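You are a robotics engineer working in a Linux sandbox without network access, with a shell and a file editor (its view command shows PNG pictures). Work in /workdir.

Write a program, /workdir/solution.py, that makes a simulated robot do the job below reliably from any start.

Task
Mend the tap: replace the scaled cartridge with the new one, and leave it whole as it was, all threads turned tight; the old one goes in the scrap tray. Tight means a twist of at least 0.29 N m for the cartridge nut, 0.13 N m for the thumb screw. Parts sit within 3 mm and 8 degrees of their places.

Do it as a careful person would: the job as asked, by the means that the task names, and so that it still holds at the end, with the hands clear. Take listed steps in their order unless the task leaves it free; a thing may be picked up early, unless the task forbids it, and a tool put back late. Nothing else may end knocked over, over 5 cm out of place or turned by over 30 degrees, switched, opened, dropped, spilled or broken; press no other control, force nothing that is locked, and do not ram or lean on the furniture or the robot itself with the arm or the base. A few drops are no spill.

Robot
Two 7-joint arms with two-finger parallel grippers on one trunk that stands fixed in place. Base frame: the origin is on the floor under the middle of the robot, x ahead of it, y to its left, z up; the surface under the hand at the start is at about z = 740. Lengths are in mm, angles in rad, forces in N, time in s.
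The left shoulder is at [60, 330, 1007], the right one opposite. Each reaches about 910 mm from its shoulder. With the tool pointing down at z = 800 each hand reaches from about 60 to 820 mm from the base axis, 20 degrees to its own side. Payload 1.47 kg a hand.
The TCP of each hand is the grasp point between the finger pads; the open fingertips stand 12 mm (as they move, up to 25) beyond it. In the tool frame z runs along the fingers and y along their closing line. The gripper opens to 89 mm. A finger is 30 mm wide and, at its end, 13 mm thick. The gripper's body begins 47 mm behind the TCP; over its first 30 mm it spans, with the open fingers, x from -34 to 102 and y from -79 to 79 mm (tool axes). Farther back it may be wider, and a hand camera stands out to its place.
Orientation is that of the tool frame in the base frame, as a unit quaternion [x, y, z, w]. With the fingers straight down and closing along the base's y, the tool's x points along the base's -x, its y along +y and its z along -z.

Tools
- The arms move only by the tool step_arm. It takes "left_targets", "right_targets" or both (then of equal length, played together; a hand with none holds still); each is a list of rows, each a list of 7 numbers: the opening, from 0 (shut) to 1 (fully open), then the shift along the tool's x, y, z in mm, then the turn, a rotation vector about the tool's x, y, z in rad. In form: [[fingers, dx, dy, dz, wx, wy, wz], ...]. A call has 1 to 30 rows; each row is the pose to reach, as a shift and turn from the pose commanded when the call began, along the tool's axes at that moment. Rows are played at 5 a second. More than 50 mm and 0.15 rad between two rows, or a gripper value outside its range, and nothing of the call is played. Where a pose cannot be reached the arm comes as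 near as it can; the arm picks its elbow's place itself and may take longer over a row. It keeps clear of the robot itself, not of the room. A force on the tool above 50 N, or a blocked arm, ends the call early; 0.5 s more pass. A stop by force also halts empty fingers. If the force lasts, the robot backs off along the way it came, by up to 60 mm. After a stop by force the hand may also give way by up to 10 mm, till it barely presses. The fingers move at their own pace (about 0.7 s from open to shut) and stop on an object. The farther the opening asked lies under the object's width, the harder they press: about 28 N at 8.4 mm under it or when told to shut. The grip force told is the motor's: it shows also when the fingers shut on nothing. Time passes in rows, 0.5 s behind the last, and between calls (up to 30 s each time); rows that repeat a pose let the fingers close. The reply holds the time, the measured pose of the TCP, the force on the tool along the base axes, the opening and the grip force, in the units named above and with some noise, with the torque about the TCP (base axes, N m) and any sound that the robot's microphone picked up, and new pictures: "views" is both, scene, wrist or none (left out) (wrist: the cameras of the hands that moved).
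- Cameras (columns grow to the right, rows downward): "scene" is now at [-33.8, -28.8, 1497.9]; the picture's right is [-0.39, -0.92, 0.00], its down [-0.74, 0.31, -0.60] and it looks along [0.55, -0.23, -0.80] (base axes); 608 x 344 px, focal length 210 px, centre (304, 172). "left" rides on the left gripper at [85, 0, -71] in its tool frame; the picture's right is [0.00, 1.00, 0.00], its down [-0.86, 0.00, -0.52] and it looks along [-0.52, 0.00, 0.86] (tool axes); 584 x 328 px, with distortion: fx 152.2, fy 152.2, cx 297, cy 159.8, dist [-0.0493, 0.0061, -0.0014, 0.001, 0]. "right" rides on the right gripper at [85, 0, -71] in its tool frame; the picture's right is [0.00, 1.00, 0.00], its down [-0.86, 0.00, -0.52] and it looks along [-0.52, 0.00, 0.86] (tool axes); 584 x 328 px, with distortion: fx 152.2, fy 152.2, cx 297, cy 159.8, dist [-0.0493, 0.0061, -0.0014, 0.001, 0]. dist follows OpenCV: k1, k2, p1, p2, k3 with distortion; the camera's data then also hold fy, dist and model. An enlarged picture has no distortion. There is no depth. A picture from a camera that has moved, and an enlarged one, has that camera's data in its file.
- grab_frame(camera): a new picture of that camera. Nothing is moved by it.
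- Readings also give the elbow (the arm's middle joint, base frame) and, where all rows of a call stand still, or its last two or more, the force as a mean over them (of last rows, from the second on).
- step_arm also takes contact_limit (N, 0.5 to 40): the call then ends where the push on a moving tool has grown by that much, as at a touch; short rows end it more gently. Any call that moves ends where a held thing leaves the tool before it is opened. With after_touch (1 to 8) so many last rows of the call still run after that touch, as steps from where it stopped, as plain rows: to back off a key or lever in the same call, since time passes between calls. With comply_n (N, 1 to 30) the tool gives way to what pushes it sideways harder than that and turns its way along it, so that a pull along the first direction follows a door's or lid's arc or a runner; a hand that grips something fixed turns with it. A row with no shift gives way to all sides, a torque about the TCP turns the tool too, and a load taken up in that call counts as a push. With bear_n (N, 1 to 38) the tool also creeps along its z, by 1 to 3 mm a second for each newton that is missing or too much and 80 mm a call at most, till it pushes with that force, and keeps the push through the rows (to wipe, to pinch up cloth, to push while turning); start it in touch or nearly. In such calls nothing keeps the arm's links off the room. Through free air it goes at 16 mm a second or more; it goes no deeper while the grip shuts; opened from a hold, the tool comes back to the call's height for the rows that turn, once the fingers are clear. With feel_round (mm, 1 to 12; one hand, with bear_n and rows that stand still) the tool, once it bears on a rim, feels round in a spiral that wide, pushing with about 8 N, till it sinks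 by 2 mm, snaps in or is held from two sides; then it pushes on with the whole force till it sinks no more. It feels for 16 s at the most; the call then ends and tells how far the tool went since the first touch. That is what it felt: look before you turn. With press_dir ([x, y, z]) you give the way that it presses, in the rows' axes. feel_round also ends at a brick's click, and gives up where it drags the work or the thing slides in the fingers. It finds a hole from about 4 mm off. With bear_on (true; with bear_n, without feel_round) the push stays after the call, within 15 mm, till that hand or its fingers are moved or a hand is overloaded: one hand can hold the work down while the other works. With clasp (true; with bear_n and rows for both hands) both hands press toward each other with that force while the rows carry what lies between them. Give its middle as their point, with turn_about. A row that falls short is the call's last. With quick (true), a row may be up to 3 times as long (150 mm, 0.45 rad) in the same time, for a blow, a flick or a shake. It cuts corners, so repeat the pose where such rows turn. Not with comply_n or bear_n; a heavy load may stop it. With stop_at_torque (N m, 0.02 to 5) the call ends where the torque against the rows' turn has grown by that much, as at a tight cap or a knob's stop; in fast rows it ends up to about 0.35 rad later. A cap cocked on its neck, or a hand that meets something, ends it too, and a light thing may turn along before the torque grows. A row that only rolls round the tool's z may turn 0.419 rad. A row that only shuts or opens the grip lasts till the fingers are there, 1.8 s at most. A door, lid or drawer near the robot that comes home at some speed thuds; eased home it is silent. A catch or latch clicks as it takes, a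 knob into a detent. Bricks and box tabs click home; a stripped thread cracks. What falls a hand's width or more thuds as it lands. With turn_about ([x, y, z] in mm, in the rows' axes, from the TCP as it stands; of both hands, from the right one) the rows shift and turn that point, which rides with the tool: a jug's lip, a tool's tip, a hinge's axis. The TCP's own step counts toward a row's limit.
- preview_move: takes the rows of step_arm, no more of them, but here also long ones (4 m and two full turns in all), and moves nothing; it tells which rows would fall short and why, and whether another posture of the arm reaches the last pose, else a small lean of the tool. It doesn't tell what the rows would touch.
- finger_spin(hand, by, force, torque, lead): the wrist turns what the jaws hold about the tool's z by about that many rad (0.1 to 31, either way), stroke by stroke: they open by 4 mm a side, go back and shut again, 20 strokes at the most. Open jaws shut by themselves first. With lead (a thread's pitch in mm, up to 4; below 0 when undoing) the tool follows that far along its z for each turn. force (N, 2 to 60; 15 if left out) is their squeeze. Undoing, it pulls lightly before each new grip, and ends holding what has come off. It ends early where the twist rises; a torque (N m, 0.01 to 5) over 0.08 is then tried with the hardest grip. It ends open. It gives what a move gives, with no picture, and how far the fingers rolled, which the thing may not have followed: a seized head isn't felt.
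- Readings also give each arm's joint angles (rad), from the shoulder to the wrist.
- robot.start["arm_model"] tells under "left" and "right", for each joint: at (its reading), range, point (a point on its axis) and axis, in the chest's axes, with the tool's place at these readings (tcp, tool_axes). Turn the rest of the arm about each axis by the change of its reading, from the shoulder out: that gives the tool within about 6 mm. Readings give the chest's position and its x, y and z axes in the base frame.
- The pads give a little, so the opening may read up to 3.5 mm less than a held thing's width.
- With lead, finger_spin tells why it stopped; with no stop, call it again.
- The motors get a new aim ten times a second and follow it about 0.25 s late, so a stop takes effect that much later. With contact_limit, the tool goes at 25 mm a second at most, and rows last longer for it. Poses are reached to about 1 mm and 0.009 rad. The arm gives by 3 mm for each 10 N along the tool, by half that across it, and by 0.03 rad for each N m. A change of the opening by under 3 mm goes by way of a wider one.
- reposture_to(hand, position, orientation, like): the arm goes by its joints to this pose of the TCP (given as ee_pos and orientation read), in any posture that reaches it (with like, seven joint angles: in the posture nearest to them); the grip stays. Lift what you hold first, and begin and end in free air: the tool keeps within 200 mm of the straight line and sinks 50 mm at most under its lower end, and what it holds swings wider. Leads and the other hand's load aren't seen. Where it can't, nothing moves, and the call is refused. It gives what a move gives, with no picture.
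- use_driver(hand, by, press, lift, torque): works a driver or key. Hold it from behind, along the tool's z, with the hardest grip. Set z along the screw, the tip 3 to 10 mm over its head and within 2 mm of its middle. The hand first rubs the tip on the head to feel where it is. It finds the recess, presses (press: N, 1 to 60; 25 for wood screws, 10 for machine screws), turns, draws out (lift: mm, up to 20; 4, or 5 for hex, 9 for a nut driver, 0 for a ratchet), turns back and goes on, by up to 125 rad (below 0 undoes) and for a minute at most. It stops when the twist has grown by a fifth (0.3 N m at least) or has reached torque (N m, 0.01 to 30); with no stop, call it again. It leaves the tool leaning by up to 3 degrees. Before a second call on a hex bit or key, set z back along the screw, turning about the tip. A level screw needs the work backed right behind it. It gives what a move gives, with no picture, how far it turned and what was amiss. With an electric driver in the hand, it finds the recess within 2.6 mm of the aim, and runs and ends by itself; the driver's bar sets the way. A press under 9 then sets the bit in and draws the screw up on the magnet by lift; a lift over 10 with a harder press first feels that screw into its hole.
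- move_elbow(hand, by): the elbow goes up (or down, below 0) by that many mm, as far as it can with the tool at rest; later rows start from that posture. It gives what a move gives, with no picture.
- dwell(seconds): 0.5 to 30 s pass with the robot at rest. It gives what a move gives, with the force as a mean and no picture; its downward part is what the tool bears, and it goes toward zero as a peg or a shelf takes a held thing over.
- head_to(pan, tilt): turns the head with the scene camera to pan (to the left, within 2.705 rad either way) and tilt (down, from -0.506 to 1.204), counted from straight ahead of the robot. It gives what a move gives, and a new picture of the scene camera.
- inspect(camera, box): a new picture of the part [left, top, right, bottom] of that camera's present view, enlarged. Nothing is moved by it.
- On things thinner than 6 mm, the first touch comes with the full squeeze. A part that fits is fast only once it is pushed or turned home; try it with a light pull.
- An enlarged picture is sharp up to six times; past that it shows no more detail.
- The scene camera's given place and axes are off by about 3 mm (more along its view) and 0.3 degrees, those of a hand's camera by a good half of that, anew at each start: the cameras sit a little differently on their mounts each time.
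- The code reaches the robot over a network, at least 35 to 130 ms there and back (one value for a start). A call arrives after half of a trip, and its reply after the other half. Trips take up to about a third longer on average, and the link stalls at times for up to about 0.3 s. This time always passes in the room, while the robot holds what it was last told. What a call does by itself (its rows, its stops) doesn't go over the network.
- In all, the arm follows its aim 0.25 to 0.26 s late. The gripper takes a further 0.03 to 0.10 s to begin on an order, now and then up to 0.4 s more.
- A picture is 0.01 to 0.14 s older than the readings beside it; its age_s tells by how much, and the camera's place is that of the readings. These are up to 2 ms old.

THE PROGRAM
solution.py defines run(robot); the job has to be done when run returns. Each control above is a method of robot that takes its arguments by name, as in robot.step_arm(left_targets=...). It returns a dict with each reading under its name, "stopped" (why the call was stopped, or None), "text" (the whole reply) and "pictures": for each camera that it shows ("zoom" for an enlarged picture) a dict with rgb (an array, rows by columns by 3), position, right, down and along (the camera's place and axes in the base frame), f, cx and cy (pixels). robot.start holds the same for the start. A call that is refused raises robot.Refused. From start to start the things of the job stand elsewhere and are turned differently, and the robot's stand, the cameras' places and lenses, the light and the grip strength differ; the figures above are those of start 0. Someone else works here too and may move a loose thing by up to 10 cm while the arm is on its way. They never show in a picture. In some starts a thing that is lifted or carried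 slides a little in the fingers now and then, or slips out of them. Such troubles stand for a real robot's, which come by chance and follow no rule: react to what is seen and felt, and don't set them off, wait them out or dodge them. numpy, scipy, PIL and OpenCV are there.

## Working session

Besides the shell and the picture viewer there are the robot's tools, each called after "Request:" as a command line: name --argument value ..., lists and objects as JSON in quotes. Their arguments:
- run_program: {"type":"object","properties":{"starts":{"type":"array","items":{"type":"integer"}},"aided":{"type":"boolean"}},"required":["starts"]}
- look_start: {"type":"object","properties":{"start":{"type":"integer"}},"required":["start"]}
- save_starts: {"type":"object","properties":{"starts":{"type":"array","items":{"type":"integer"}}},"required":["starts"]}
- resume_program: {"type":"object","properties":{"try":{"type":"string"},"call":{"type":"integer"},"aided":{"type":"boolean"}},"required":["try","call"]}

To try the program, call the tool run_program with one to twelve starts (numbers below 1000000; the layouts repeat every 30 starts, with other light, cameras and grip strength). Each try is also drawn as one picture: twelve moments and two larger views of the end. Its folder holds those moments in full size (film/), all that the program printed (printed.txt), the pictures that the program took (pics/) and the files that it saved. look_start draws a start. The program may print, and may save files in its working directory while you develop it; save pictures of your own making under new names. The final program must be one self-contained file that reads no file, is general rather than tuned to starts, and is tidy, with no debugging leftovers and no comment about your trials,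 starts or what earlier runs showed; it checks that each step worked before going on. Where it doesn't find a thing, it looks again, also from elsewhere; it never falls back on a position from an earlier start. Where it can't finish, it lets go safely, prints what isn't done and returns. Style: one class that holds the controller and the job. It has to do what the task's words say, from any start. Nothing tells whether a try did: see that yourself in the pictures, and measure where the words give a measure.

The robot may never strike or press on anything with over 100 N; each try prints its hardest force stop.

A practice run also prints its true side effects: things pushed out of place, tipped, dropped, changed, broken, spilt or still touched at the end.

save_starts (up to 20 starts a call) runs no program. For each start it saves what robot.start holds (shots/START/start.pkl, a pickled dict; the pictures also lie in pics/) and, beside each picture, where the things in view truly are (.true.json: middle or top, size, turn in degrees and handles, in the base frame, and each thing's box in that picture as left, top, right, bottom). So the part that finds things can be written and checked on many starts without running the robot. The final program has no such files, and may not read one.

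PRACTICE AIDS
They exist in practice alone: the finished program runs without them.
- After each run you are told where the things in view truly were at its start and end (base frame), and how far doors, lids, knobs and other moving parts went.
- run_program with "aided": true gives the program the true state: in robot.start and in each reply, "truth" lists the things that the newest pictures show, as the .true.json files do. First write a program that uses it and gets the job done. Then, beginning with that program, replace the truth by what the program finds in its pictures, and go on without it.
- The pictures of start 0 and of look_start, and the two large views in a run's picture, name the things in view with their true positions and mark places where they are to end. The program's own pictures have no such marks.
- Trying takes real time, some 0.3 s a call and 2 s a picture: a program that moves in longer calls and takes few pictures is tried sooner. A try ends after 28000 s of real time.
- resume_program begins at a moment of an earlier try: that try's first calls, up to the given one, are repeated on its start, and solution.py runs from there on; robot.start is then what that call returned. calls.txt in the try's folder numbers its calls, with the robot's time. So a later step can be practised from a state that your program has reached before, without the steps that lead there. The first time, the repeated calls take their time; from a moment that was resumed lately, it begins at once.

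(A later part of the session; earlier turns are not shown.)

```bash
cd /workdir && sed -n 420,760p src/40_job.py
```

```text
        for floor in self.floors_near(name, point):
            for pose in ways_to_rest(name, at(point, floor)):
                centre = place(pose, solid.middle)
                seen_at = eye + (point - eye) * (centre[2] - eye[2]) / (point[2] - eye[2])
                poses.append((pose[0] + seen_at - centre, pose[1]))
        step, tilt, count = (2.5, 0.1, 6) if name in PARTS else (reach / 8, 0, 3)
        return spot([view], solid, poses, level_shifts(reach, step), (10, 10, 0.3, tilt, tilt, 0.2),
                    self.things(name), count=count)

    def candidates(self, name, view, earlier=None):
        """Fits of a thing, the best first, at the places where its colour shows or the table has changed."""
        solid, grid = SHAPES[name], self.grid + UP * 18
        size = 0.8 * (min(solid.size, 30) if name in PARTS else solid.size)
        if name in COLOURS:
            points = peaks(seen_from_above(view, colour_map(view, COLOURS[name]), grid) * self.on_table, grid, size, 3)
        else:
            known = [place(pose, SHAPES[other].points) for other in PARTS
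                     for pose in (self.seat(other), self.poses.get(other)) if pose]
            known = project(view, np.concatenate(known))
            points = [point for point in peaks(changes(view, earlier, grid) * self.on_table, grid, size, 12)
                      if np.linalg.norm(known - project(view, point), axis=1).min() * pixel_size(view, point) > 8][:5]
        fits = [self.rests_near(name, self.look(point, solid.size + 45) if name in PARTS else view, point,
                                max(0.5 * solid.size, 18)) for point in points]
        return sorted((fit for fit in fits if fit[1] > 0.8 * CONVINCING), key=lambda fit: -fit[1])

    def search(self, name):
        """Yield places where a thing may be, from one station after the other."""
        order = list(zip(self.stations, self.references))
        if name in self.last_seen:
            order.sort(key=lambda entry: apart(entry[0][1] + level(entry[0][2]) * 100, self.last_seen[name]))
        for station, earlier in order:
            if not self.held or station[0] == self.hand:
                for pose, _ in self.candidates(name, self.overview(station), earlier)[:2]:
                    yield pose

    def hand_for(self, name, point):
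        """The left hand, or for the old cartridge the right, unless only the other one reaches."""
        first, second = ("right", "left") if name == "old" else ("left", "right")
        return first if apart(point, self.shoulders[first]) < max(705, apart(point, self.shoulders[second])) else second

    def look_at(self, name, pose, yaw=None, shun=()):
        """Hold the camera over a thing, on a side from which it shows well, and take a picture."""
        solid, others = SHAPES[name], self.things(name)
        points, choices = place(pose, solid.points), []
        above = at(middle_of(name, pose), points[:, 2].max() + 42)
        wish = self.aims[self.hand][5] if yaw is None else self.middle_yaw(above) + wrap(yaw - self.middle_yaw(above))
        for angle in [wish, *(self.middle_yaw(above) + np.linspace(-2.6, 2.6, 9))]:
            tool = (above, turn_z(angle) @ FINGERS_DOWN)
            while self.clearance(tool, FULL_OPENING) < 12 and tool[0][2] < above[2] + 200:
                tool = raised(tool, 10)
            cost = (10 * (1 - unhidden(points, place(tool, self.mounts[self.hand][:3]), others).mean())
                    + 0.5 * abs(angle - wish) + 0.02 * (tool[0][2] - above[2]) + 100 * (not self.reaches(tool))
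                    + sum(6 * max(0, 1.5 - abs(wrap(angle - stance_of(view.tool, 0)[5]))) for view in shun))
            choices.append((cost, tool))
        self.travel(min(choices, key=lambda choice: choice[0])[1], FULL_OPENING)
        return self.look(place(pose, solid.middle), solid.size + 25)

    def examine(self, name, guess):
        """Measure a part near a guess; gives its pose and a score. One clear view will do for a part that stands
        where it was left. Any other counts as missing, and is measured from two sides."""
        solid, others, views = SHAPES[name], self.things(name), []
        self.use(self.hand_for(name, guess[0]))
        yaw = bearing(-guess[1][:, 0]) if PARTS[name].angles and lean(guess) < 0.45 else None
        angles, tilt = ((0, 0.1, -0.1), 0.04) if name == "lever" else ((0,), 0.01)
        for _ in range(3):
            views.insert(0, self.look_at(name, guess, yaw, shun=views))
            pose, score = spot(views[:1], solid, [spun(guess, angle) for angle in angles], level_shifts(14, 1),
                               (3, 3, 0.3, tilt, tilt, 0.1), others)
            as_left = name in self.poses and lean(guess) < 0.2 and apart(pose[0], guess[0]) < 4
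            if not (as_left and 0.75 * CONVINCING < score <= SURE):
                break
        if not (as_left and score > SURE):
            self.poses.pop(name, None)
            anew = self.rests_near(name, views[0], place(guess, solid.middle), max(0.8 * solid.size, 20))
            pose, score = max((pose, score), anew, key=lambda fit: fit[1])
            if score < 0.7 * CONVINCING:
                return pose, score
            views = [self.look_at(name, pose, shun=views[:1]), views[0]]
            pose, score = spot_any_way(views, name, place(pose, solid.middle), others)
            if lean(pose) < 0.07 and name != "lever":
                pose = refine(views, solid, righted(pose), (3, 3, 3, 0, 0, 0.1), others)[0]
            score *= self.could_rest(name, pose)
        while name == "new" and lean(pose) < 0.45 and score > CONVINCING:
            pose, clear = turn_to_key(views[::-1], pose, others)
            if clear > CONVINCING or len(views) > 3:
                break
            views.insert(0, self.look_at(name, pose, shun=views))
        return pose, score

    def could_rest(self, name, pose):
        """Whether a part may have this pose: neither under its floor nor, unless upright, deep in another thing."""
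        points = place(pose, SHAPES[name].points)
        floor = min(self.seat(name)[0][2], *self.floors_near(name, pose[0]))
        return points[:, 2].min() > floor - 7 and (lean(pose) < 0.6 or self.gap(points, (name,)) > -12)

    def on_tap(self, point):
        return apart(point, self.poses["body"][0]) < 40 and point[2] > self.table + 60

    def guesses(self, name):
        """Yield where to look for a part: where it was left, then on the tap, then all over the table."""
        if name in self.poses:
            self.last_seen[name] = self.poses[name][0]
            yield self.poses[name]
        if name in self.last_seen:
            self.watch_tap()
            yield raised(self.seat(name), PARTS[name].loose / 2)
        yield from self.search(name)

    def locate(self, name):
        best, best_score = None, CONVINCING
        for guess in self.guesses(name):
            pose, score = self.examine(name, guess)
            if score > best_score:
                best, best_score = pose, score
            if score > SURE:
                break
        if best is None:
            raise RuntimeError(f"the {PARTS[name].label} was not found")
        self.poses[name] = best
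        return best

    def in_hand(self):
        """Measure how the held part sits in the fingers; it may have slid down or swung about them."""
        solid, tool, others = SHAPES[self.held], self.tool(), self.things()
        expected = chain(tool, self.grasp)
        view = self.look(place(expected, solid.middle) - UP * 4, min(solid.size, 38) + 14)
        spin = 0.08 * (PARTS[self.held].angles is not None)
        pose, score = spot([view], solid, [expected], level_shifts(1.5, 0.5), (0.8, 0.6, 0.3, 0.005, 0.02, spin),
                           others, tool[1], count=2)
        pads = place(tool, UP * 15)
        swings = [turn(tool[1][:, 1] * angle) for angle in np.arange(-4, 5) * 0.1]
        poses = [(pads + swing @ (expected[0] - pads), swing @ expected[1]) for swing in swings]
        shifts = np.array([tool[1][:, 0] * x - UP * z for z in np.arange(-3, 26, 1.0) for x in np.arange(-4, 5, 1.0)])
        slid, slid_score = spot([view], solid, poses, shifts, (2, 0.6, 3, 0.01, 0.1, spin), others, tool[1], count=6)
        if slid_score > score + 0.08:
            pose, score = slid, slid_score
        self.grasp = chain(inverse(tool), pose)
        return score

    # ------------------------------------------------------------ handling

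    def slant_for(self, name, grasp):
        """How a part's axis is to lean when it is put down: upright if the hand can lean that far, else lying.
        A lever that was upside down is stood on the tip of its arm, past the point where it falls upright."""
        angle = angle_in(grasp)
        if angle < (STEEPEST if self.hand == "left" else 0.7):
            return 0.0
        if angle > PI / 2 + STEEPEST:
            return PI
        return angle - 1.3 if name == "lever" else PI / 2

    def ways_to_grip(self, name, pose):
        """Lists of tool poses that hold a part, the best first. The left hand takes one that doesn't stand
        with a lean toward its top, so that it can be stood up; failing that, from straight above."""
        data = PARTS[name]
        tip = tip_depth(data.width)
        if lean(pose) < 0.45:
            if data.angles:
                seat = self.seat(name)
                roll_at_seat = bearing(-seat[1][:, 0]) - self.middle_yaw(seat[0])
                angles = [angle for angle in data.angles if abs(wrap(roll_at_seat + angle)) < ROLL_LIMIT]
            else:
                angles = np.add(ALL_ROUND, bearing(local(pose, pose[0] - level(self.aims[self.hand][5]))))
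            return [[chain(pose, (UP * (data.tips + higher + tip), turn_z(angle) @ FACING))
                     for higher in (0, 3, 6) for angle in angles]]
        if name == "lever" and abs(pose[1][2, 1]) > 0.35:
            return []
        if lean(pose) < 2.8:
            directions = [bearing(pose[1][:, 2])]
        else:
            directions = [bearing(-pose[1][:, 0])] if name == "lever" else np.arange(12) * PI / 6

        def tools(tilt, directions):
            def merit(entry):
                grasp = chain(inverse(tool(directions[0], *entry)), pose)
                return min(15 - abs(entry[0]), entry[1]) - overhang(name, grasp, self.slant_for(name, grasp))

            def tool(direction, x, depth):
                axes = turn_z(direction) @ turn_y(tilt) @ FACING
                return place(pose, UP * data.waist) - axes @ [x, 0, tip - depth], axes

            return [tool(direction, *entry) for entry in sorted(PAD_POINTS, key=merit, reverse=True)
                    for direction in directions]

        from_above = tools(0.0, [direction + back for back in (0, PI) for direction in directions][:12])
        if self.hand == "right" or name == "old":
            return [from_above]
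        return [tools(0.6, directions) + tools(0.48, directions), from_above]

    def grip_for(self, name, pose, *ignore):
        """The best pose of the tool at a part that leaves the fingers room, and how much wider they may open."""
        width = PARTS[name].width
        for tools in self.ways_to_grip(name, pose):
            tools = [tool for tool in tools if self.reaches(tool)]
            for margin, play in ((2.5, 16), (1.2, 16), (1.2, 8), (-0.5, 6)):
                shut = 0.0 if self.on_tap(pose[0]) else margin
                for tool in tools:
                    if all(self.clearance((place(tool, -UP * back), tool[1]), width + gap, (name, *ignore)) > least
                           for back, gap, least in ((0, 0, shut), (0, play, margin), (25, play, margin))):
                        return tool, play
        return None, None

    def nudge(self, name, pose):
        """Push a part into the open with the shut fingers; a lever that lies on edge is pushed over."""
        def path(way, depth, roll):
            upper = points[points[:, 2] > top - depth - 2] - centre
            behind = (upper[np.abs(upper @ np.cross(UP, way)) < 20] @ way).min(initial=0) - 19
            start = at(centre + way * behind, top - depth + tip_depth(0))
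            return [(start + way * far, turn_z(bearing(way) + roll) @ FINGERS_DOWN) for far in (0, 16, 32, 48)]

        def merit(choice):
            way, depth, _ = choice
            if not all(self.reaches(tool) and self.clearance(tool, 0, (name,)) > 1 for tool in path(*choice)):
                return -np.inf
            rooms = [min(self.gap(points + way * far + UP * 3, (name,)), 25) for far in (8, 22, 44)]
            far_out = max(apart(centre + way * 44, self.shoulders[self.hand]) - 630, 0)
            return (sum(rooms) + 12 * min(*rooms, 0) + depth - far_out + 80 * on_edge * way @ pose[1][:, 2]
                    + self.dice.uniform(0, 12))

        points, centre = place(pose, SHAPES[name].points), place(pose, UP * PARTS[name].waist)
        top, on_edge = points[:, 2].max(), name == "lever" and 0.45 < lean(pose) < 2.7
        choices = [(level(angle), depth, roll) for angle in np.arange(24) * PI / 12 for depth in (13, 8.5, 5)
                   for roll in np.arange(4) * PI / 2]
        merits = list(map(merit, choices))
        if max(merits) > -np.inf:
            start, *_, end = path(*choices[np.argmax(merits)])
            self.travel(raised(start, 20), 0)
            if not self.move(start, stride=5, contact_limit=3):
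                self.move(end, stride=3, contact_limit=6)
                self.poses[name] = pose[0] + 0.9 * at(self.tool()[0] - start[0], 0), pose[1]
            self.shift(up=45, stride=10)

    def make_room(self, name, pose):
        """Move away a loose part that is in the fingers' way; if there is none, push the part into the open."""
        for other in ("lever", "dome", "nut", "new"):
            its = self.poses.get(other)
            if (other != name and its and apart(its[0], pose[0]) < 130 and not self.on_tap(its[0])
                    and self.grip_for(other, its)[0] and self.grip_for(name, pose, other)[0]):
                self.take(other, self.locate(other))
                return self.park()
        self.nudge(name, pose)

    def pick_up(self, name, pose):
        data = PARTS[name]
        tool, play = self.grip_for(name, pose)
        self.misses += 1
        if tool is None or (self.misses > 2 and not self.on_tap(pose[0])):
            self.misses = 0
            (self.nudge if tool else self.make_room)(name, pose)
            raise RuntimeError(f"the fingers had no room at the {data.label}")
        inner = local(tool, place(pose, SHAPES[name].points))
        before = place(tool, -UP * (tip_depth(data.width) - inner[np.abs(inner[:, 0]) < 20, 2].min() + 8)), tool[1]
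        self.travel(before, data.width + play)
        if self.move(tool, stride=5, contact_limit=5):
            self.shift(up=2.5)
        grasp = chain(inverse(self.tool()), pose)
        self.grip(0)
        if not data.width - 5 < self.reading("width") < data.width + 4.5:
            raise RuntimeError(f"the fingers did not close on the {data.label}")
        self.hold(name, grasp)

    def hold(self, name, grasp):
        """Note a part as held; the fingers have centred it and set its axis square to their closing line."""
        centre = middle_of(name, grasp) * [1, 0, 1]
        axis = grasp[1][:, 2] * [1, 0, 1]
        axes = turn(np.cross(grasp[1][:, 2], axis / np.linalg.norm(axis))) @ grasp[1]
        self.held, self.grasp = name, (centre - axes[:, 2] * SHAPES[name].middle[2], axes)
        self.poses.pop(name, None)
        self.fallen.discard(name)
        self.misses = 0

    def clear_over(self, tool, least):
        """The lowest pose straight over this one, by least or more, at which the hand and its part are clear."""
        poses = [raised(tool, height) for height in np.arange(least, 95, 2.0)]
        return next((pose for pose in poses if self.clearance(pose) > 8), poses[-1])

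    def lift(self):
        if self.move(self.clear_over(pose_of(self.aims[self.hand]), 15), stride=6, contact_limit=35):
            raise RuntimeError(f"the {PARTS[self.held].label} is stuck")

    def let_go(self):
        """Open the fingers and draw back; the part stays where it is."""
        name, tool = self.held, self.tool()
        pose = self.poses[name] = chain(tool, self.grasp)
        self.held = None
        self.move((tool[0] + UP * 0.3, pose_of(self.aims[self.hand])[1]))
        self.grip(PARTS[name].width + 14)
        self.draw_back(tip_depth(PARTS[name].width) - local(tool, place(pose, SHAPES[name].points))[:, 2].min() + 8)

    def draw_back(self, distance):
        tool = pose_of(self.aims[self.hand])
        self.move(self.within_reach((place(tool, -UP * distance), tool[1]), tool[0][2]), stride=20)

    def hand_pose(self, point, yaw, slant=0.0):
        return raised(tool_at_rest(self.held, self.grasp, point, yaw, slant), overhang(self.held, self.grasp, slant))

    def yaw_at(self, point, slant, hover, margin, ignore=(), regrip=False):
        """A yaw with which the hand can rest its part on a point, if need be to grip it anew, or None."""
        middle = self.middle_yaw(point)
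        steep = abs(angle_in(self.grasp) - slant) > 0.4
        wish = middle if steep else self.aims[self.hand][5]
        for yaw in sorted(middle + np.linspace(-2.6, 2.6, 15), key=lambda yaw: abs(yaw - wish)):
            tool = raised(self.hand_pose(point, yaw, slant), hover)
            if (self.reaches(tool) and not (steep and (self.stretch(tool) < 300 or abs(yaw - middle) > 1.9))
                    and self.clearance(tool, PARTS[self.held].width + 14, ignore) > margin
                    and (not regrip or self.could_regrip(resting(self.held, point, tool[1] @ self.grasp[1])))):
                return yaw
        return None

    def could_regrip(self, pose):
        """Whether the hand would get its best grip on the held part if that lay so, or a little turned."""
        origin, axes = raised(self.ways_to_grip(self.held, pose)[0][0], 20)
        tools = [(origin, turn_z(angle) @ axes) for angle in (-0.4, 0, 0.4)]
        return all(self.reaches(tool) and self.clearance(tool, PARTS[self.held].width + 16, empty=True) > 8 for tool in tools)

    def free_spots(self, name):
        """Points on the bare mat with room for a part and the fingers, the nearest to the tap first."""
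        bare = self.mat.copy()
        for solid, pose in self.things("leaflet"):
            corners = (place(pose, solid.extremes)[:, :2] - self.grid[0, 0, :2]) / apart(self.grid[0, 0], self.grid[0, 1])
            bare &= cv2.fillConvexPoly(np.ones(bare.shape, np.uint8), cv2.convexHull(corners.astype(np.int32)), 0) > 0
        room = cv2.distanceTransform(np.pad(bare, 1).astype(np.uint8), cv2.DIST_L2, 5)[1:-1:5, 1:-1:5].ravel() * 3
        points, need = self.grid[::5, ::5].reshape(-1, 3), 52
        owner = self.shoulders["right" if name == "old" else "left"]
        tap = self.poses["body"][0]
        cost = (np.linalg.norm(points - tap, axis=1) + 3 * np.maximum(70 - room, 0) + 2 * np.maximum(tap[0] - 170 - points[:, 0], 0)
                + 4 * np.maximum(points[:, 0] - tap[0], 0))
        return [points[i] for i in np.argsort(cost) if room[i] > need and 250 < apart(points[i], owner) < 690]

    def is_bare(self, points):
        """Whether the mat shows at these points, as far as they are in sight."""
        view = self.look(points.mean(0), 90)
        points = points[in_sight(view, points, self.things() + self.held_thing())]
        return len(points) < 10 or lookup(colour_map(view, "green"), project(view, points)).mean() > 0.8

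    def set_down(self, point, yaw, slant=0.0):
        self.travel(raised(self.hand_pose(point, yaw, slant), 22))
        self.in_hand()
        tool = self.hand_pose(point, yaw, slant)
        self.move(raised(tool, 12), stride=10, contact_limit=4)
        self.move(raised(tool, -30), stride=3, contact_limit=2.5)
```

```bash
cd /workdir && sed -n 760,1075p src/40_job.py
```

```text
        self.move(raised(tool, -30), stride=3, contact_limit=2.5)
        name = self.held
        self.let_go()
        axes = self.poses[name][1] @ turn_y(0.1 * (name == "lever"))
        self.poses[name] = resting(name, point, axes)

    def park(self):
        """Put the held part down: the screw in its socket, the old cartridge in the tray, else on the mat."""
        slant = self.slant_for(self.held, self.grasp)
        if self.held == "screw" and slant == 0 and self.hand == "left":
            self.put_in_socket()
        elif self.held == "old" and self.hand == "right":
            self.put_in_tray(slant)
        else:
            self.put_on_mat(slant)

    def put_on_mat(self, slant):
        tried = []
        for point in self.free_spots(self.held):
            if any(apart(point, other) < 35 for other in tried):
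                continue
            tried.append(point)
            yaw = self.yaw_at(point, slant, 14, 10, regrip=slant >= PI / 2 and self.held != "old")
            if yaw is not None:
                self.travel(raised(self.hand_pose(point, yaw, slant), 50))
                if self.is_bare(point + level_shifts(40, 5)):
                    return self.set_down(point, yaw, slant)
        raise RuntimeError(f"there is no free place for the {PARTS[self.held].label}")

    def find_tray(self):
        self.last_seen["tray"] = self.poses.get("tray", self.poses["body"])[0]
        pose = next(self.search("tray"), None)
        if pose is None:
            raise RuntimeError("the scrap tray was not found")
        self.poses["tray"] = pose

    def put_in_tray(self, slant):
        def aim():
            middle, shoulder = place(self.poses["tray"], UP * 4), self.shoulders[self.hand]
            return middle + level(bearing(shoulder - middle)) * np.clip(apart(shoulder, middle) - 680, 0, 22)

        for _ in range(3):
            yaws = (self.yaw_at(aim(), slant, 10, 4, ignore) for ignore in ((), ("tray",)))
            yaw = next((yaw for yaw in yaws if yaw is not None), None)
            if yaw is None:
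                raise RuntimeError("the scrap tray is out of reach")
            self.travel(raised(self.hand_pose(aim(), yaw, slant), 55))
            view = self.look(aim(), 110)
            pose = spot([view], SHAPES["tray"], [self.poses["tray"]], level_shifts(24, 3), (10, 10, 0, 0, 0, 0.2),
                        self.held_thing())[0]
            if colour_share(view, SHAPES["tray"], pose, self.held_thing()) > 0.8:
                self.poses["tray"] = pose
                return self.set_down(aim(), yaw, slant)
            self.find_tray()
        raise RuntimeError("the scrap tray does not show where it was seen")

    def lower_into(self, tool, entry, force):
        """Lower the held part along a vertical to a pose of the tool. Gives how far short of it the tool stopped."""
        if not self.move(raised(tool, entry + 2.5), stride=5, contact_limit=force):
            self.move(raised(tool, -4), stride=3, contact_limit=force)
        return self.tool()[0][2] - tool[0][2]

    def fit_socket(self, view, guess):
        return spot([view], SHAPES["socket"], [guess], level_shifts(14, 1), (3, 3, 0.2, 0, 0, 0),
                    self.things("socket", "screw"))

    def find_socket(self):
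        """Find the kit board, and the screw's socket at one of its ends."""
        for board in self.search("board"):
            self.poses["board"] = board
            guesses = [(place(spun(board, angle), SOCKET_ON_BOARD), np.eye(3)) for angle in (0, PI)]
            pose, score = max((self.fit_socket(self.look(guess[0], 40), guess) for guess in guesses), key=lambda fit: fit[1])
            if score > SURE:
                self.poses["socket"] = pose
                return
        raise RuntimeError("the socket for the thumb screw was not found")

    def socket_in_place(self):
        """Measure the socket from close by. Where the held screw hides it, only the touch can tell."""
        socket = self.poses["socket"]
        view = self.look(socket[0] + UP * 12, 30)
        pose, score = self.fit_socket(view, socket)
        if score > CONVINCING:
            self.poses["socket"] = pose
        return score > CONVINCING or in_sight(view, place(socket, SHAPES["socket"].points), self.held_thing()).mean() < 0.6

    def put_in_socket(self):
        """Stand the screw in its socket, and let go only when it has sunk in."""
        for attempt in range(12):
            yaw = self.yaw_at(self.poses["socket"][0] + UP * SCREW_IN_SOCKET, 0.0, 7, 2, ("socket",))
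            if yaw is None:
                raise RuntimeError("there is no room for the hand at the socket")
            self.travel(raised(self.hand_pose(self.poses["socket"][0], yaw), 32))
            if not self.socket_in_place():
                self.find_socket()
                continue
            self.in_hand()
            aside = level(2.4 * attempt) * 0.45 * np.sqrt(attempt)
            point = self.poses["socket"][0] + UP * SCREW_IN_SOCKET
            if self.lower_into(self.hand_pose(point + aside, yaw), 13, 3) < 7.5:
                self.let_go()
                self.poses["screw"] = point, np.eye(3)
                return
            self.shift(up=18, stride=10)
        raise RuntimeError("the thumb screw did not go into its socket")

    def take(self, name, pose):
        if self.on_tap(pose[0]) and PARTS[name].pitch and lean(pose) < 0.1:
            self.unscrew(name, pose[0][2] - self.seat(name)[0][2])
        else:
            self.pick_up(name, pose)
        self.lift()

    # ------------------------------------------------------------ threads

    def take_thread(self, name, height, way):
        """Shut the fingers on a threaded part with the wrist wound back; gives the stroke that it has that way."""
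        data = PARTS[name]
        centre = place(self.seat(name), UP * (max(height, 0) + data.tips + tip_depth(data.width)))
        if apart(self.tool()[0], centre) > 4 or self.tool()[0][2] > centre[2] + 8:
            above = at(centre, self.seat(name)[0][2] + SHAPES[name].points[:, 2].max() + height + 32)
            self.travel((above, turn_z(self.middle_yaw(centre) - way * 2.4) @ FINGERS_DOWN), data.width + 12)
            if self.move((centre, pose_of(self.aims[self.hand])[1]), stride=5, contact_limit=5):
                raise RuntimeError(f"something is in the way at the {data.label}")
        else:
            self.grip(data.width + 10)
        start = self.aims[self.hand]
        wound = np.r_[centre, 0, 0, start[5] - way * ROLL_LIMIT - self.reading("joint angles")[6]]
        self.play([np.r_[wound[:5], start[5]]] + between(np.r_[wound[:5], start[5]], wound, 40))
        self.grip(0)
        if abs(self.reading("width") - data.width + 1) > 4:
            raise RuntimeError(f"the fingers did not close on the {data.label}")
        return way * ROLL_LIMIT - self.reading("joint angles")[6]

    def unscrew(self, name, height):
        """Turn a part out, stroke by stroke, until a light pull finds it free."""
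        data = PARTS[name]
        for _ in range(12):
            stroke = self.take_thread(name, height, 1)
            grasp = chain(inverse(self.tool()), raised(self.seat(name), height))
            rise, low = data.pitch * stroke / (2 * PI), self.aims[self.hand][2]
            self.shift(up=rise + 2.5, roll=stroke, hold=2)
            if self.reading("mean force")[2] > -2.5:
                self.shift(up=3, hold=2)
                if self.reading("mean force")[2] > -2.5:
                    return self.hold(name, grasp)
            rise = min(rise, max(data.loose - height, 0))
            self.shift(up=low + rise - self.aims[self.hand][2])
            height += rise
        raise RuntimeError(f"the {data.label} does not come off")

    def pull_tight(self, name, height):
        """Turn on in small steps and measure the twist; tells whether it has got well over what counts as tight."""
        tight, twists = PARTS[name].tight, []
        self.take_thread(name, height, -1)
        for _ in range(20):
            self.shift(roll=-0.05)
            twists.append(self.reading("moment")[2])
            if sum(twist > 1.5 * tight + 0.04 for twist in twists) >= 3:
                return True
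        return sorted(twists)[-3] > tight + 0.09 or np.mean(twists[-12:]) > tight + 0.025

    def screw_home(self, name):
        data = PARTS[name]
        height = data.loose
        for count in range(11):
            stroke = self.take_thread(name, height, -1)
            yaw = self.aims[self.hand][5]
            stopped = self.shift(roll=stroke, bear_n=4, stop_at_torque=0.12 + 0.45 * data.tight)
            height = max(height + data.pitch * (self.aims[self.hand][5] - yaw) / (2 * PI), 0)
            self.shift(up=self.tool()[0][2] - self.aims[self.hand][2])
            if (stopped or count > 5) and self.pull_tight(name, height):
                self.grip(data.width + 14)
                return self.draw_back(25)
        raise RuntimeError(f"the {data.label} does not come tight")

    # ------------------------------------------------------------ the steps

    def prepare(self):
        """Make sure of the tray, the socket and the new cartridge before the tap is opened."""
        if "tray" not in self.poses:
            self.find_tray()
        if "socket" not in self.poses:
            self.find_socket()
        self.set_aside("new")

    def is_parked(self, name, pose):
        x, y, z = local(self.poses["tray"], middle_of(name, pose))
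        in_tray = abs(x) < TRAY[1][0] - 5 and abs(y) < TRAY[1][1] - 5 and z < 42
        from_socket = apart(pose[0], self.poses["socket"][0])
        if name == "old":
            return in_tray and name not in self.fallen
        if name == "screw":
            return from_socket < 6 and lean(pose) < 0.3
        return lean(pose) < 0.2 and not in_tray and from_socket > 36 and apart(pose[0], self.poses["body"][0]) > 90

    def set_aside(self, name):
        """Bring a part to its place off the tap, and see it there."""
        for _ in range(7):
            pose = self.locate(name)
            if self.is_parked(name, pose):
                return
            self.take(name, pose)
            self.park()
        raise RuntimeError(f"the {PARTS[name].label} does not stay where it is put")

    def scrap_old(self):
        self.find_tray()
        self.set_aside("old")

    def fetch(self, name):
        """Take a part upright into the left hand, standing it up or passing it over first."""
        for _ in range(7):
            pose = self.locate(name)
            self.take(name, pose)
            if lean(pose) < 0.45 and self.hand == "left":
                return
            self.park()
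        raise RuntimeError(f"the {PARTS[name].label} could not be stood up")

    def insert(self, name):
        """Lower the held part onto the tap until it has entered, feeling round where it lands on a rim."""
        data, seat = PARTS[name], self.seat(name)
        yaw = self.middle_yaw(seat[0]) + (2.4 if data.pitch else -2.2)

        def home():
            return chain(seat, inverse(self.grasp)) if data.angles else self.hand_pose(seat[0], yaw)

        for attempt in range(4):
            self.travel(self.clear_over(home(), data.entry + 10))
            self.in_hand()
            tool = chain(spun(seat, (0, 0, 0.05, -0.05)[attempt]), inverse(self.grasp)) if data.angles else home()
            short = self.lower_into(tool, data.entry, 5)
            if short > data.loose + 2.8:
                self.shift(hold=2, bear_n=8, feel_round=2 + attempt)
                short = self.tool()[0][2] - tool[0][2]
            if -3.3 < short < data.loose + 2.8:
                return
            self.lift()
        self.park()
        self.watch_tap()
        raise RuntimeError(f"the {data.label} does not go on")

    def sits(self, name):
        """Look whether a part sits home on the tap, straight and turned right; in doubt, from a second side too.
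        The lever's arm may sag until the screw holds it."""
        data, seat, views = PARTS[name], self.seat(name), []
        dips, tilt, play = ((0, 0.07), 0.04, 4.0) if name == "lever" else ((0,), 0.02, 2.2)
        while len(views) < 2:
            views.append(self.look_at(name, seat, bearing(-seat[1][:, 0]) if data.angles else None, shun=views))
            pose, score = spot(views, SHAPES[name], [(seat[0], seat[1] @ turn_y(dip)) for dip in dips],
                               np.arange(-2, data.entry + 4, 0.7)[:, None] * UP, (0.4, 0.4, 3, tilt, tilt, 0.1),
                               self.things(name), count=5)
            self.poses[name] = pose
            turned = abs(turn_of(pose[1] @ seat[1].T)[2]) if data.angles else 0
            if score > CONVINCING and abs(pose[0][2] - seat[0][2]) < play and lean(pose) < 0.12 and turned < 0.11:
                return True
        return False

    def put_on(self, name):
        data = PARTS[name]
        self.fetch(name)
        self.insert(name)
        if name == "dome":
            self.shift(hold=6, bear_n=24)
        self.let_go()
        if data.pitch:
            self.screw_home(name)
        if not self.sits(name):
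            raise RuntimeError(f"the {data.label} does not sit right")

    def lay_aside(self):
        """Rest the held part on the mat just as it is held."""
        for point in self.free_spots(self.held)[:1]:
            self.set_down(point, self.middle_yaw(point), angle_in(self.grasp))

    def touch_down(self):
        self.shift(up=self.table - self.tool()[0][2], stride=5, contact_limit=3)

    def make_safe(self):
        """After a failed step: put down what is held, open the fingers and draw back."""
        for actions in ((self.lift, self.park), (self.lift, self.lay_aside), (self.touch_down,), (self.let_go,)):
            with suppress(RuntimeError, self.robot.Refused):
                for action in actions if self.held else ():
                    action()
        with suppress(RuntimeError, self.robot.Refused):
            self.grip(max(self.reading("width") + 14, 30))
            self.draw_back(40)

    def work(self):
        steps = [("survey the table", self.survey, ()), ("check the new cartridge", self.prepare, ())]
        steps += [(f"take off the {PARTS[name].label}", self.set_aside, (name,)) for name in ("screw", "lever", "dome", "nut")]
        steps += [("put the old cartridge in the scrap tray", self.scrap_old, ())]
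        steps += [(f"fit the {PARTS[name].label}", self.put_on, (name,)) for name in ("new", "nut", "dome", "lever", "screw")]
        for index, (title, step, arguments) in enumerate(steps):
            for _ in range(10):
                try:
                    step(*arguments)
                    break
                except (RuntimeError, self.robot.Refused) as trouble:
                    print(f"Trying to {title}: {trouble}.")
                    self.make_safe()
            else:
                print("Not done: " + "; ".join(title for title, _, _ in steps[index:]) + ".")
                break
        else:
            print("The tap is mended.")
        self.stand_by()


def run(robot):
    TapMender(robot).work()
```

```bash
cd /workdir && cat src/10_head.py src/20_shapes.py
```

```text
"""Replace the cartridge of a mixer tap, with two arms and their hand cameras.

Lengths are in mm and angles in rad. A pose is a pair (origin, axes). Each thing has its origin in
the middle of its underside, z up its axis and x toward its key, arm or spout. A stance is a pose of
the hand as six numbers: position, tilt about the base's x and y, and a yaw that counts whole turns.
"""
from contextlib import suppress
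from functools import lru_cache
from types import SimpleNamespace

import cv2
import numpy as np
from scipy.optimize import least_squares
from scipy.spatial.transform import Rotation

PI = np.pi
UP = np.array([0.0, 0.0, 1.0])
FINGERS_DOWN = np.diag([-1.0, 1.0, -1.0])
FACING = np.diag([1.0, -1.0, -1.0])
FULL_OPENING = 88.7


# ---------------------------------------------------------------- geometry

def turn(vector):
    return Rotation.from_rotvec(vector).as_matrix()


def turn_y(angle):
    return turn([0, angle, 0])


def turn_z(angle):
    return turn([0, 0, angle])


def turn_of(axes):
    return Rotation.from_matrix(axes).as_rotvec()


def wrap(angle):
    return (angle + PI) % (2 * PI) - PI


def at(point, z):
    return np.array([point[0], point[1], z], float)


def level(angle):
    return np.array([np.cos(angle), np.sin(angle), 0.0])


def bearing(vector):
    return float(np.arctan2(vector[1], vector[0]))


def apart(a, b):
    """The distance of two points as seen from above."""
    return float(np.hypot(a[0] - b[0], a[1] - b[1]))


def place(pose, points):
    return np.asarray(points, float) @ pose[1].T + pose[0]


def local(pose, points):
    return (np.asarray(points, float) - pose[0]) @ pose[1]


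def chain(outer, inner):
    return place(outer, inner[0]), outer[1] @ inner[1]


def inverse(pose):
    return -pose[0] @ pose[1], pose[1].T


def raised(pose, height):
    return pose[0] + UP * height, pose[1]


def spun(pose, angle):
    return pose[0], pose[1] @ turn_z(angle)


def lean(pose):
    """The angle between a thing's axis and the vertical."""
    return float(np.arccos(np.clip(pose[1][2, 2], -1, 1)))


def tilt_to(direction):
    """The least turn that takes the vertical to a direction."""
    axis = np.cross(UP, direction)
    return axis / max(np.linalg.norm(axis), 1e-9) * np.arccos(np.clip(direction[2], -1, 1))


def righted(pose):
    return pose[0], turn(-tilt_to(pose[1][:, 2])) @ pose[1]


def pose_of(stance):
    return stance[:3].copy(), turn(at(stance[3:5], 0)) @ turn_z(stance[5]) @ FINGERS_DOWN


def stance_of(pose, near_yaw):
    tilt = tilt_to(-pose[1][:, 2])
    yaw = bearing(-(turn(-tilt) @ pose[1])[:, 0])
    return np.array([*pose[0], *tilt[:2], near_yaw + wrap(yaw - near_yaw)])


def between(start, end, stride):
    """Stances from one to another within the limits of a row; a long way begins and ends gently."""
    change = end - start
    shift, tilt = np.linalg.norm(change[:3]), np.linalg.norm(change[3:5])
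    count = max(shift / stride, tilt / 0.1, 1.0)
    rolling = apart(start, end) < 0.01 and tilt < 1e-4 and shift < 6
    count = int(np.ceil(max(count, abs(change[5]) / 0.41 if rolling else np.hypot(tilt, change[5]) / 0.14)))
    steps = np.r_[0.5, np.ones(max(count - 1, 1)), 0.5, 0.2] if shift > 25 and stride > 10 else np.ones(count)
    return [start + change * share for share in np.cumsum(steps) / steps.sum()]


def tip_depth(opening):
    """How far the fingertips stand beyond the TCP."""
    return float(np.interp(opening, [0, 11, 22, 31, 40, 49, 58, 71, FULL_OPENING],
                           [24.5, 25.3, 25.2, 24.9, 24.2, 23.2, 21.6, 18.5, 12.3]))


# ---------------------------------------------------------------- shapes

def grid_on(low, high, spacing):
    """Points on the faces of a block."""
    lines = [np.linspace(a, b, max(2, int(np.ceil((b - a) / spacing)) + 1)) for a, b in zip(low, high)]
    points = np.stack(np.meshgrid(*lines), -1).reshape(-1, 3)
    return points[np.any(np.isclose(points, low) | np.isclose(points, high), axis=1)]


def circle(radius, z, spacing, least):
    angles = np.linspace(0, 2 * PI, max(least, int(2 * PI * radius / spacing)), endpoint=False)
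    return np.array([level(angle) * radius + UP * z for angle in angles])


def shape(drums=(), blocks=(), rings=(), lines=(), spots=(), spacing=1.5, footprint=None, dullness=1.0):
    """Sample the edges and the coloured surfaces of a thing.

    drums: (radius, low, high, colour), about the axis; blocks: (low corner, high corner, colour);
    rings: (x, y, z, radius); lines: (from, to); spots: (radius, z, colour), on level faces;
    footprint: a block that has the green mat about it; dullness: by how much its edges are fainter than most.
    """
    points, tangents, patches = [], [], []
    for x, y, z, radius in rings:
        ring = circle(radius, 0, spacing, 12)
        points += list(ring + [x, y, z])
        tangents += list(np.cross(UP, ring) / radius)
    for start, end in np.array(lines, float).reshape(-1, 2, 3):
        length = np.linalg.norm(end - start)
        count = max(2, int(length / spacing))
        points += [start + (end - start) * (i + 0.5) / count for i in range(count)]
        tangents += [(end - start) / length] * count
    for radius, low, high, colour in drums:
        heights = np.linspace(low, high, max(3, int((high - low) / 4) + 2))[1:-1]
        wall = circle(radius, 0, 4, 8)
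        patches += [(wall + UP * z, wall / radius, colour) for z in heights]
    for low, high, colour in blocks:
        faces = grid_on(low, high, min(3 * spacing, np.sort(np.subtract(high, low))[1] / 3))
        normals = np.isclose(faces, high) * 1.0 - np.isclose(faces, low)
        flat = np.abs(normals).sum(1) == 1
        patches.append((faces[flat], normals[flat], colour))
    patches += [(circle(radius, z, 4, 8), UP, colour) for radius, z, colour in spots]
    skin = [(point, normal, colour) for patch, normals, colour in patches if colour
            for point, normal in zip(*np.broadcast_arrays(patch, normals))]
    points, surround = np.array(points), np.zeros((0, 3))
    if footprint:
        surround = grid_on(at(footprint[0], 0) - [9, 9, 1], at(footprint[1], 0) + [9, 9, 1], 12)
        surround = surround[(surround[:, 2] > 0) & np.any(np.abs(surround - np.clip(surround, *footprint)) > 8, axis=1)] - UP
    middle = (points.min(0) + points.max(0)) / 2
    extremes = np.concatenate([points, *(grid_on(low, high, 1e3) for low, high, _ in blocks)])
    return SimpleNamespace(
        drums=[drum[:3] for drum in drums], blocks=[block[:2] for block in blocks], spacing=spacing,
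        points=points, tangents=np.array(tangents), middle=middle, size=np.linalg.norm(extremes - middle, axis=1).max(),
        skin=np.reshape([entry[0] for entry in skin], (-1, 3)), colours=np.array([entry[2] for entry in skin], str),
        normals=np.reshape([entry[1] for entry in skin], (-1, 3)), extremes=extremes, surround=surround,
        dullness=dullness)


def rims(*pairs):
    return [(0, 0, z, radius) for radius, z in pairs]


def outline(low, high, z):
    corners = [(low[0], low[1], z), (high[0], low[1], z), (high[0], high[1], z), (low[0], high[1], z)]
    return [(corners[i - 1], corners[i]) for i in range(4)]


def frame(low, high):
    uprights = [((x, y, low[2]), (x, y, high[2])) for x in (low[0], high[0]) for y in (low[1], high[1])]
    return outline(low, high, low[2]) + outline(low, high, high[2]) + uprights


STEM = (-4.4, -4.4, 51.0), (4.4, 4.4, 66.0)
KEY = (17.0, -2.5, 18.0), (19.8, 2.5, 33.0)
LEVER_ARM = (19.0, -8.4, 9.0), (87.0, 8.4, 15.7)
LEVER_HOLE = (-4.8, -4.8), (4.8, 4.8)
LEVER_DOTS = [(33.9, y, 15.8, 2.0) for y in (-4.0, 4.0)]
PLATE = (-44.6, -69.6, 0.0), (74.5, 69.6, 15.0)
BOLTS = np.array([(x, y, 18.3) for x in (-31.4, 60.7) for y in (-56.0, 56.0)])
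BOARD = (-110.0, -85.0, 0.0), (110.0, 85.0, 13.0)
TRAY = (-58.5, -48.5, 0.0), (58.5, 48.5, 30.0)
LEAFLET = (-3.0, -210.0, 0.0), (0.0, 210.0, 297.0)
LEAFLET_LEAN = 0.47
SOCKET_ON_BOARD = np.array([72.0, -37.6, 14.0])
SCREW_IN_SOCKET = 2.0


def cartridge(body, trim, dullness):
    return shape(drums=[(17.0, 0.0, 7.0, trim), (17.0, 7.0, 37.3, body), (12.0, 37.3, 51.0, body)],
                 blocks=[(*STEM, trim), (*KEY, None)], lines=frame(*STEM),
                 rings=rims((17.0, 0.5), (17.0, 7.0), (16.8, 37.2), (12.0, 37.3), (11.7, 50.8), (2.6, 66.0)),
                 spots=[(14.5, 37.3, body), (9.0, 51.0, body)], dullness=dullness)


def tray():
    (x0, y0, _), (x1, y1, top) = TRAY
    walls = [((x0, y0, 0), (x1, y1, 4)), ((x0, y0, 0), (x0 + 2, y1, top)), ((x1 - 2, y0, 0), (x1, y1, top)),
             ((x0, y0, 0), (x1, y0 + 2, top)), ((x0, y1 - 2, 0), (x1, y1, top))]
    return shape(blocks=[(*wall, "red") for wall in walls], lines=outline(*TRAY, top) + outline(*TRAY, 0),
                 spacing=4.0)


SHAPES = {
    "screw": shape(drums=[(2.5, 0.0, 13.3, None), (11.0, 13.3, 23.0, "dark"), (9.5, 23.0, 25.0, None)],
                   rings=rims((2.5, 0.0), (11.0, 13.4), (11.0, 22.9), (7.0, 25.0)),
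                   spots=[(4.0, 25.0, "pale"), (8.5, 25.0, "dark"), (7.0, 13.3, "dark")], spacing=1.0),
    "lever": shape(drums=[(20.9, 0.0, 14.1, "metal"), (18.5, 14.1, 17.0, None)], blocks=[(*LEVER_ARM, "metal")],
                   rings=rims((20.9, 0.0), (20.9, 14.1), (18.5, 17.0)) + LEVER_DOTS,
                   lines=outline(*LEVER_HOLE, 17.0) + outline(*LEVER_HOLE, 0.0) + frame(*LEVER_ARM),
                   spots=[(14.0, 17.0, "metal"), (14.0, 0.0, "metal")]),
    "dome": shape(drums=[(25.0, 0.0, 29.6, "metal"), (20.3, 29.6, 34.2, None), (13.0, 34.2, 35.6, None)],
                  rings=rims((25.0, 0.0), (23.3, 0.0), (25.0, 29.6), (20.3, 34.2), (12.8, 35.6)),
                  spots=[(16.5, 35.2, "metal")]),
    "nut": shape(drums=[(22.7, 0.0, 21.0, None), (21.7, 21.0, 22.0, None)],
                 rings=rims((22.7, 0.2), (20.0, 0.0), (22.7, 21.0), (21.7, 22.0), (12.6, 22.0)),
                 spots=[(15.5, 22.0, "brass"), (19.0, 22.0, "brass")]),
    "new": cartridge("blue", "pale", 1.15),
    "old": cartridge("brass", "brass", 1.35),
    "socket": shape(drums=[(6.2, 0.0, 14.6, None)], rings=rims((6.2, 0.0), (6.2, 14.6), (3.2, 14.6)), spacing=0.7),
    "board": shape(blocks=[(*BOARD, "wood")], lines=frame(*BOARD), spacing=6.0, footprint=BOARD),
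    "tray": tray(),
    "leaflet": shape(blocks=[(*LEAFLET, "pale")], lines=frame(*LEAFLET), spacing=10.0),
    "body": shape(drums=[(25.0, 15.0, 88.0, None), (20.0, 88.0, 101.0, None)],
                  blocks=[(*PLATE, "metal"), ((0, -13, 35), (115, 13, 90), None)],
                  rings=[(*bolt, 5.6) for bolt in BOLTS], lines=frame(*PLATE), spacing=2.5, footprint=PLATE),
}
STEM_SHAPE = shape(blocks=[(*STEM, None)], lines=frame(*STEM), spacing=0.7)
KEY_SHAPE = shape(blocks=[(*KEY, "pale")], lines=frame(*KEY), spacing=0.7)
TOP_MARKS = {"lever": shape(rings=LEVER_DOTS, spacing=0.7), "dome": shape(rings=rims((12.8, 35.6))),
             "nut": shape(rings=rims((12.6, 22.0)))}


def distance_to(solid, points):
    """How far points, in the thing's axes, lie outside it; below 0 within."""
    gaps = [np.stack([np.hypot(points[:, 0], points[:, 1]) - radius,
                      np.maximum(low - points[:, 2], points[:, 2] - high)], 1) for radius, low, high in solid.drums]
    gaps += [np.maximum(np.subtract(low, points), np.subtract(points, high)) for low, high in solid.blocks]
    return np.min([np.linalg.norm(np.maximum(gap, 0), axis=1) + np.minimum(gap.max(1), 0) for gap in gaps], axis=0)


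def finger_blocks(opening):
    """The fingers and their links as blocks in tool axes."""
    half, tip, blocks = opening / 2, tip_depth(opening), []
    for near, far, low, high in ((half, half + 14, tip - 45, tip), (half + 2, half + 22, tip - 45, tip - 14),
                                 (half + 2, half + 34, -75, tip - 32)):
        blocks += [((-15, near, low), (15, far, high)), ((-15, -far, low), (15, -near, high))]
    return blocks


@lru_cache(maxsize=None)
def hand_points(opening):
    """Points on the fingers, the gripper's body, the camera, the wrist and the outer links, in tool axes."""
    bulk = [((-34, -45, -100), (34, 45, -47)), ((0, -35, -110), (102, 35, -50)), ((-48, -48, -250), (48, 48, -100)),
            ((-12, 52, -90), (12, 79, -34)), ((-12, -79, -90), (12, -52, -34))]
    return np.concatenate([grid_on(*block, 7.5) for block in finger_blocks(opening)]
                          + [grid_on(*block, 14) for block in bulk])


def resting(name, point, axes):
    """The pose of a thing, turned to these axes, that rests on a level surface with its middle over a point."""
    solid = SHAPES[name]
    return at(point - axes[:, 2] * solid.middle[2], point[2] - (solid.points @ axes[2]).min()), axes


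def ways_to_rest(name, point):
    """A thing's poses at a point: standing, leaning, lying and upside down, each turned all ways."""
    if name in ("board", "tray"):
        turns = [turn_z(yaw) for yaw in np.arange(0, PI, 0.1)]
    elif name == "lever":
        turns = [turn_z(yaw) @ turn_y(dip) @ turn([roll * PI / 4, 0, 0]) for yaw in np.arange(40) * PI / 20
                 for roll, dip in enumerate((0.1, 0.18, 0.14, 0.12, 0.0, 0.12, 0.14, 0.18))]
    else:
        turns = [np.eye(3), turn_z(PI / 4), turn_y(PI)]
        turns += [turn_z(yaw) @ turn_y(slant) for slant, count in ((0.5, 10), (1.05, 20), (PI / 2, 20), (2.3, 14))
                  for yaw in np.arange(count) * 2 * PI / count]
    return [resting(name, point, axes) for axes in turns]


def middle_of(name, pose):
    return place(pose, UP * SHAPES[name].middle[2])
```

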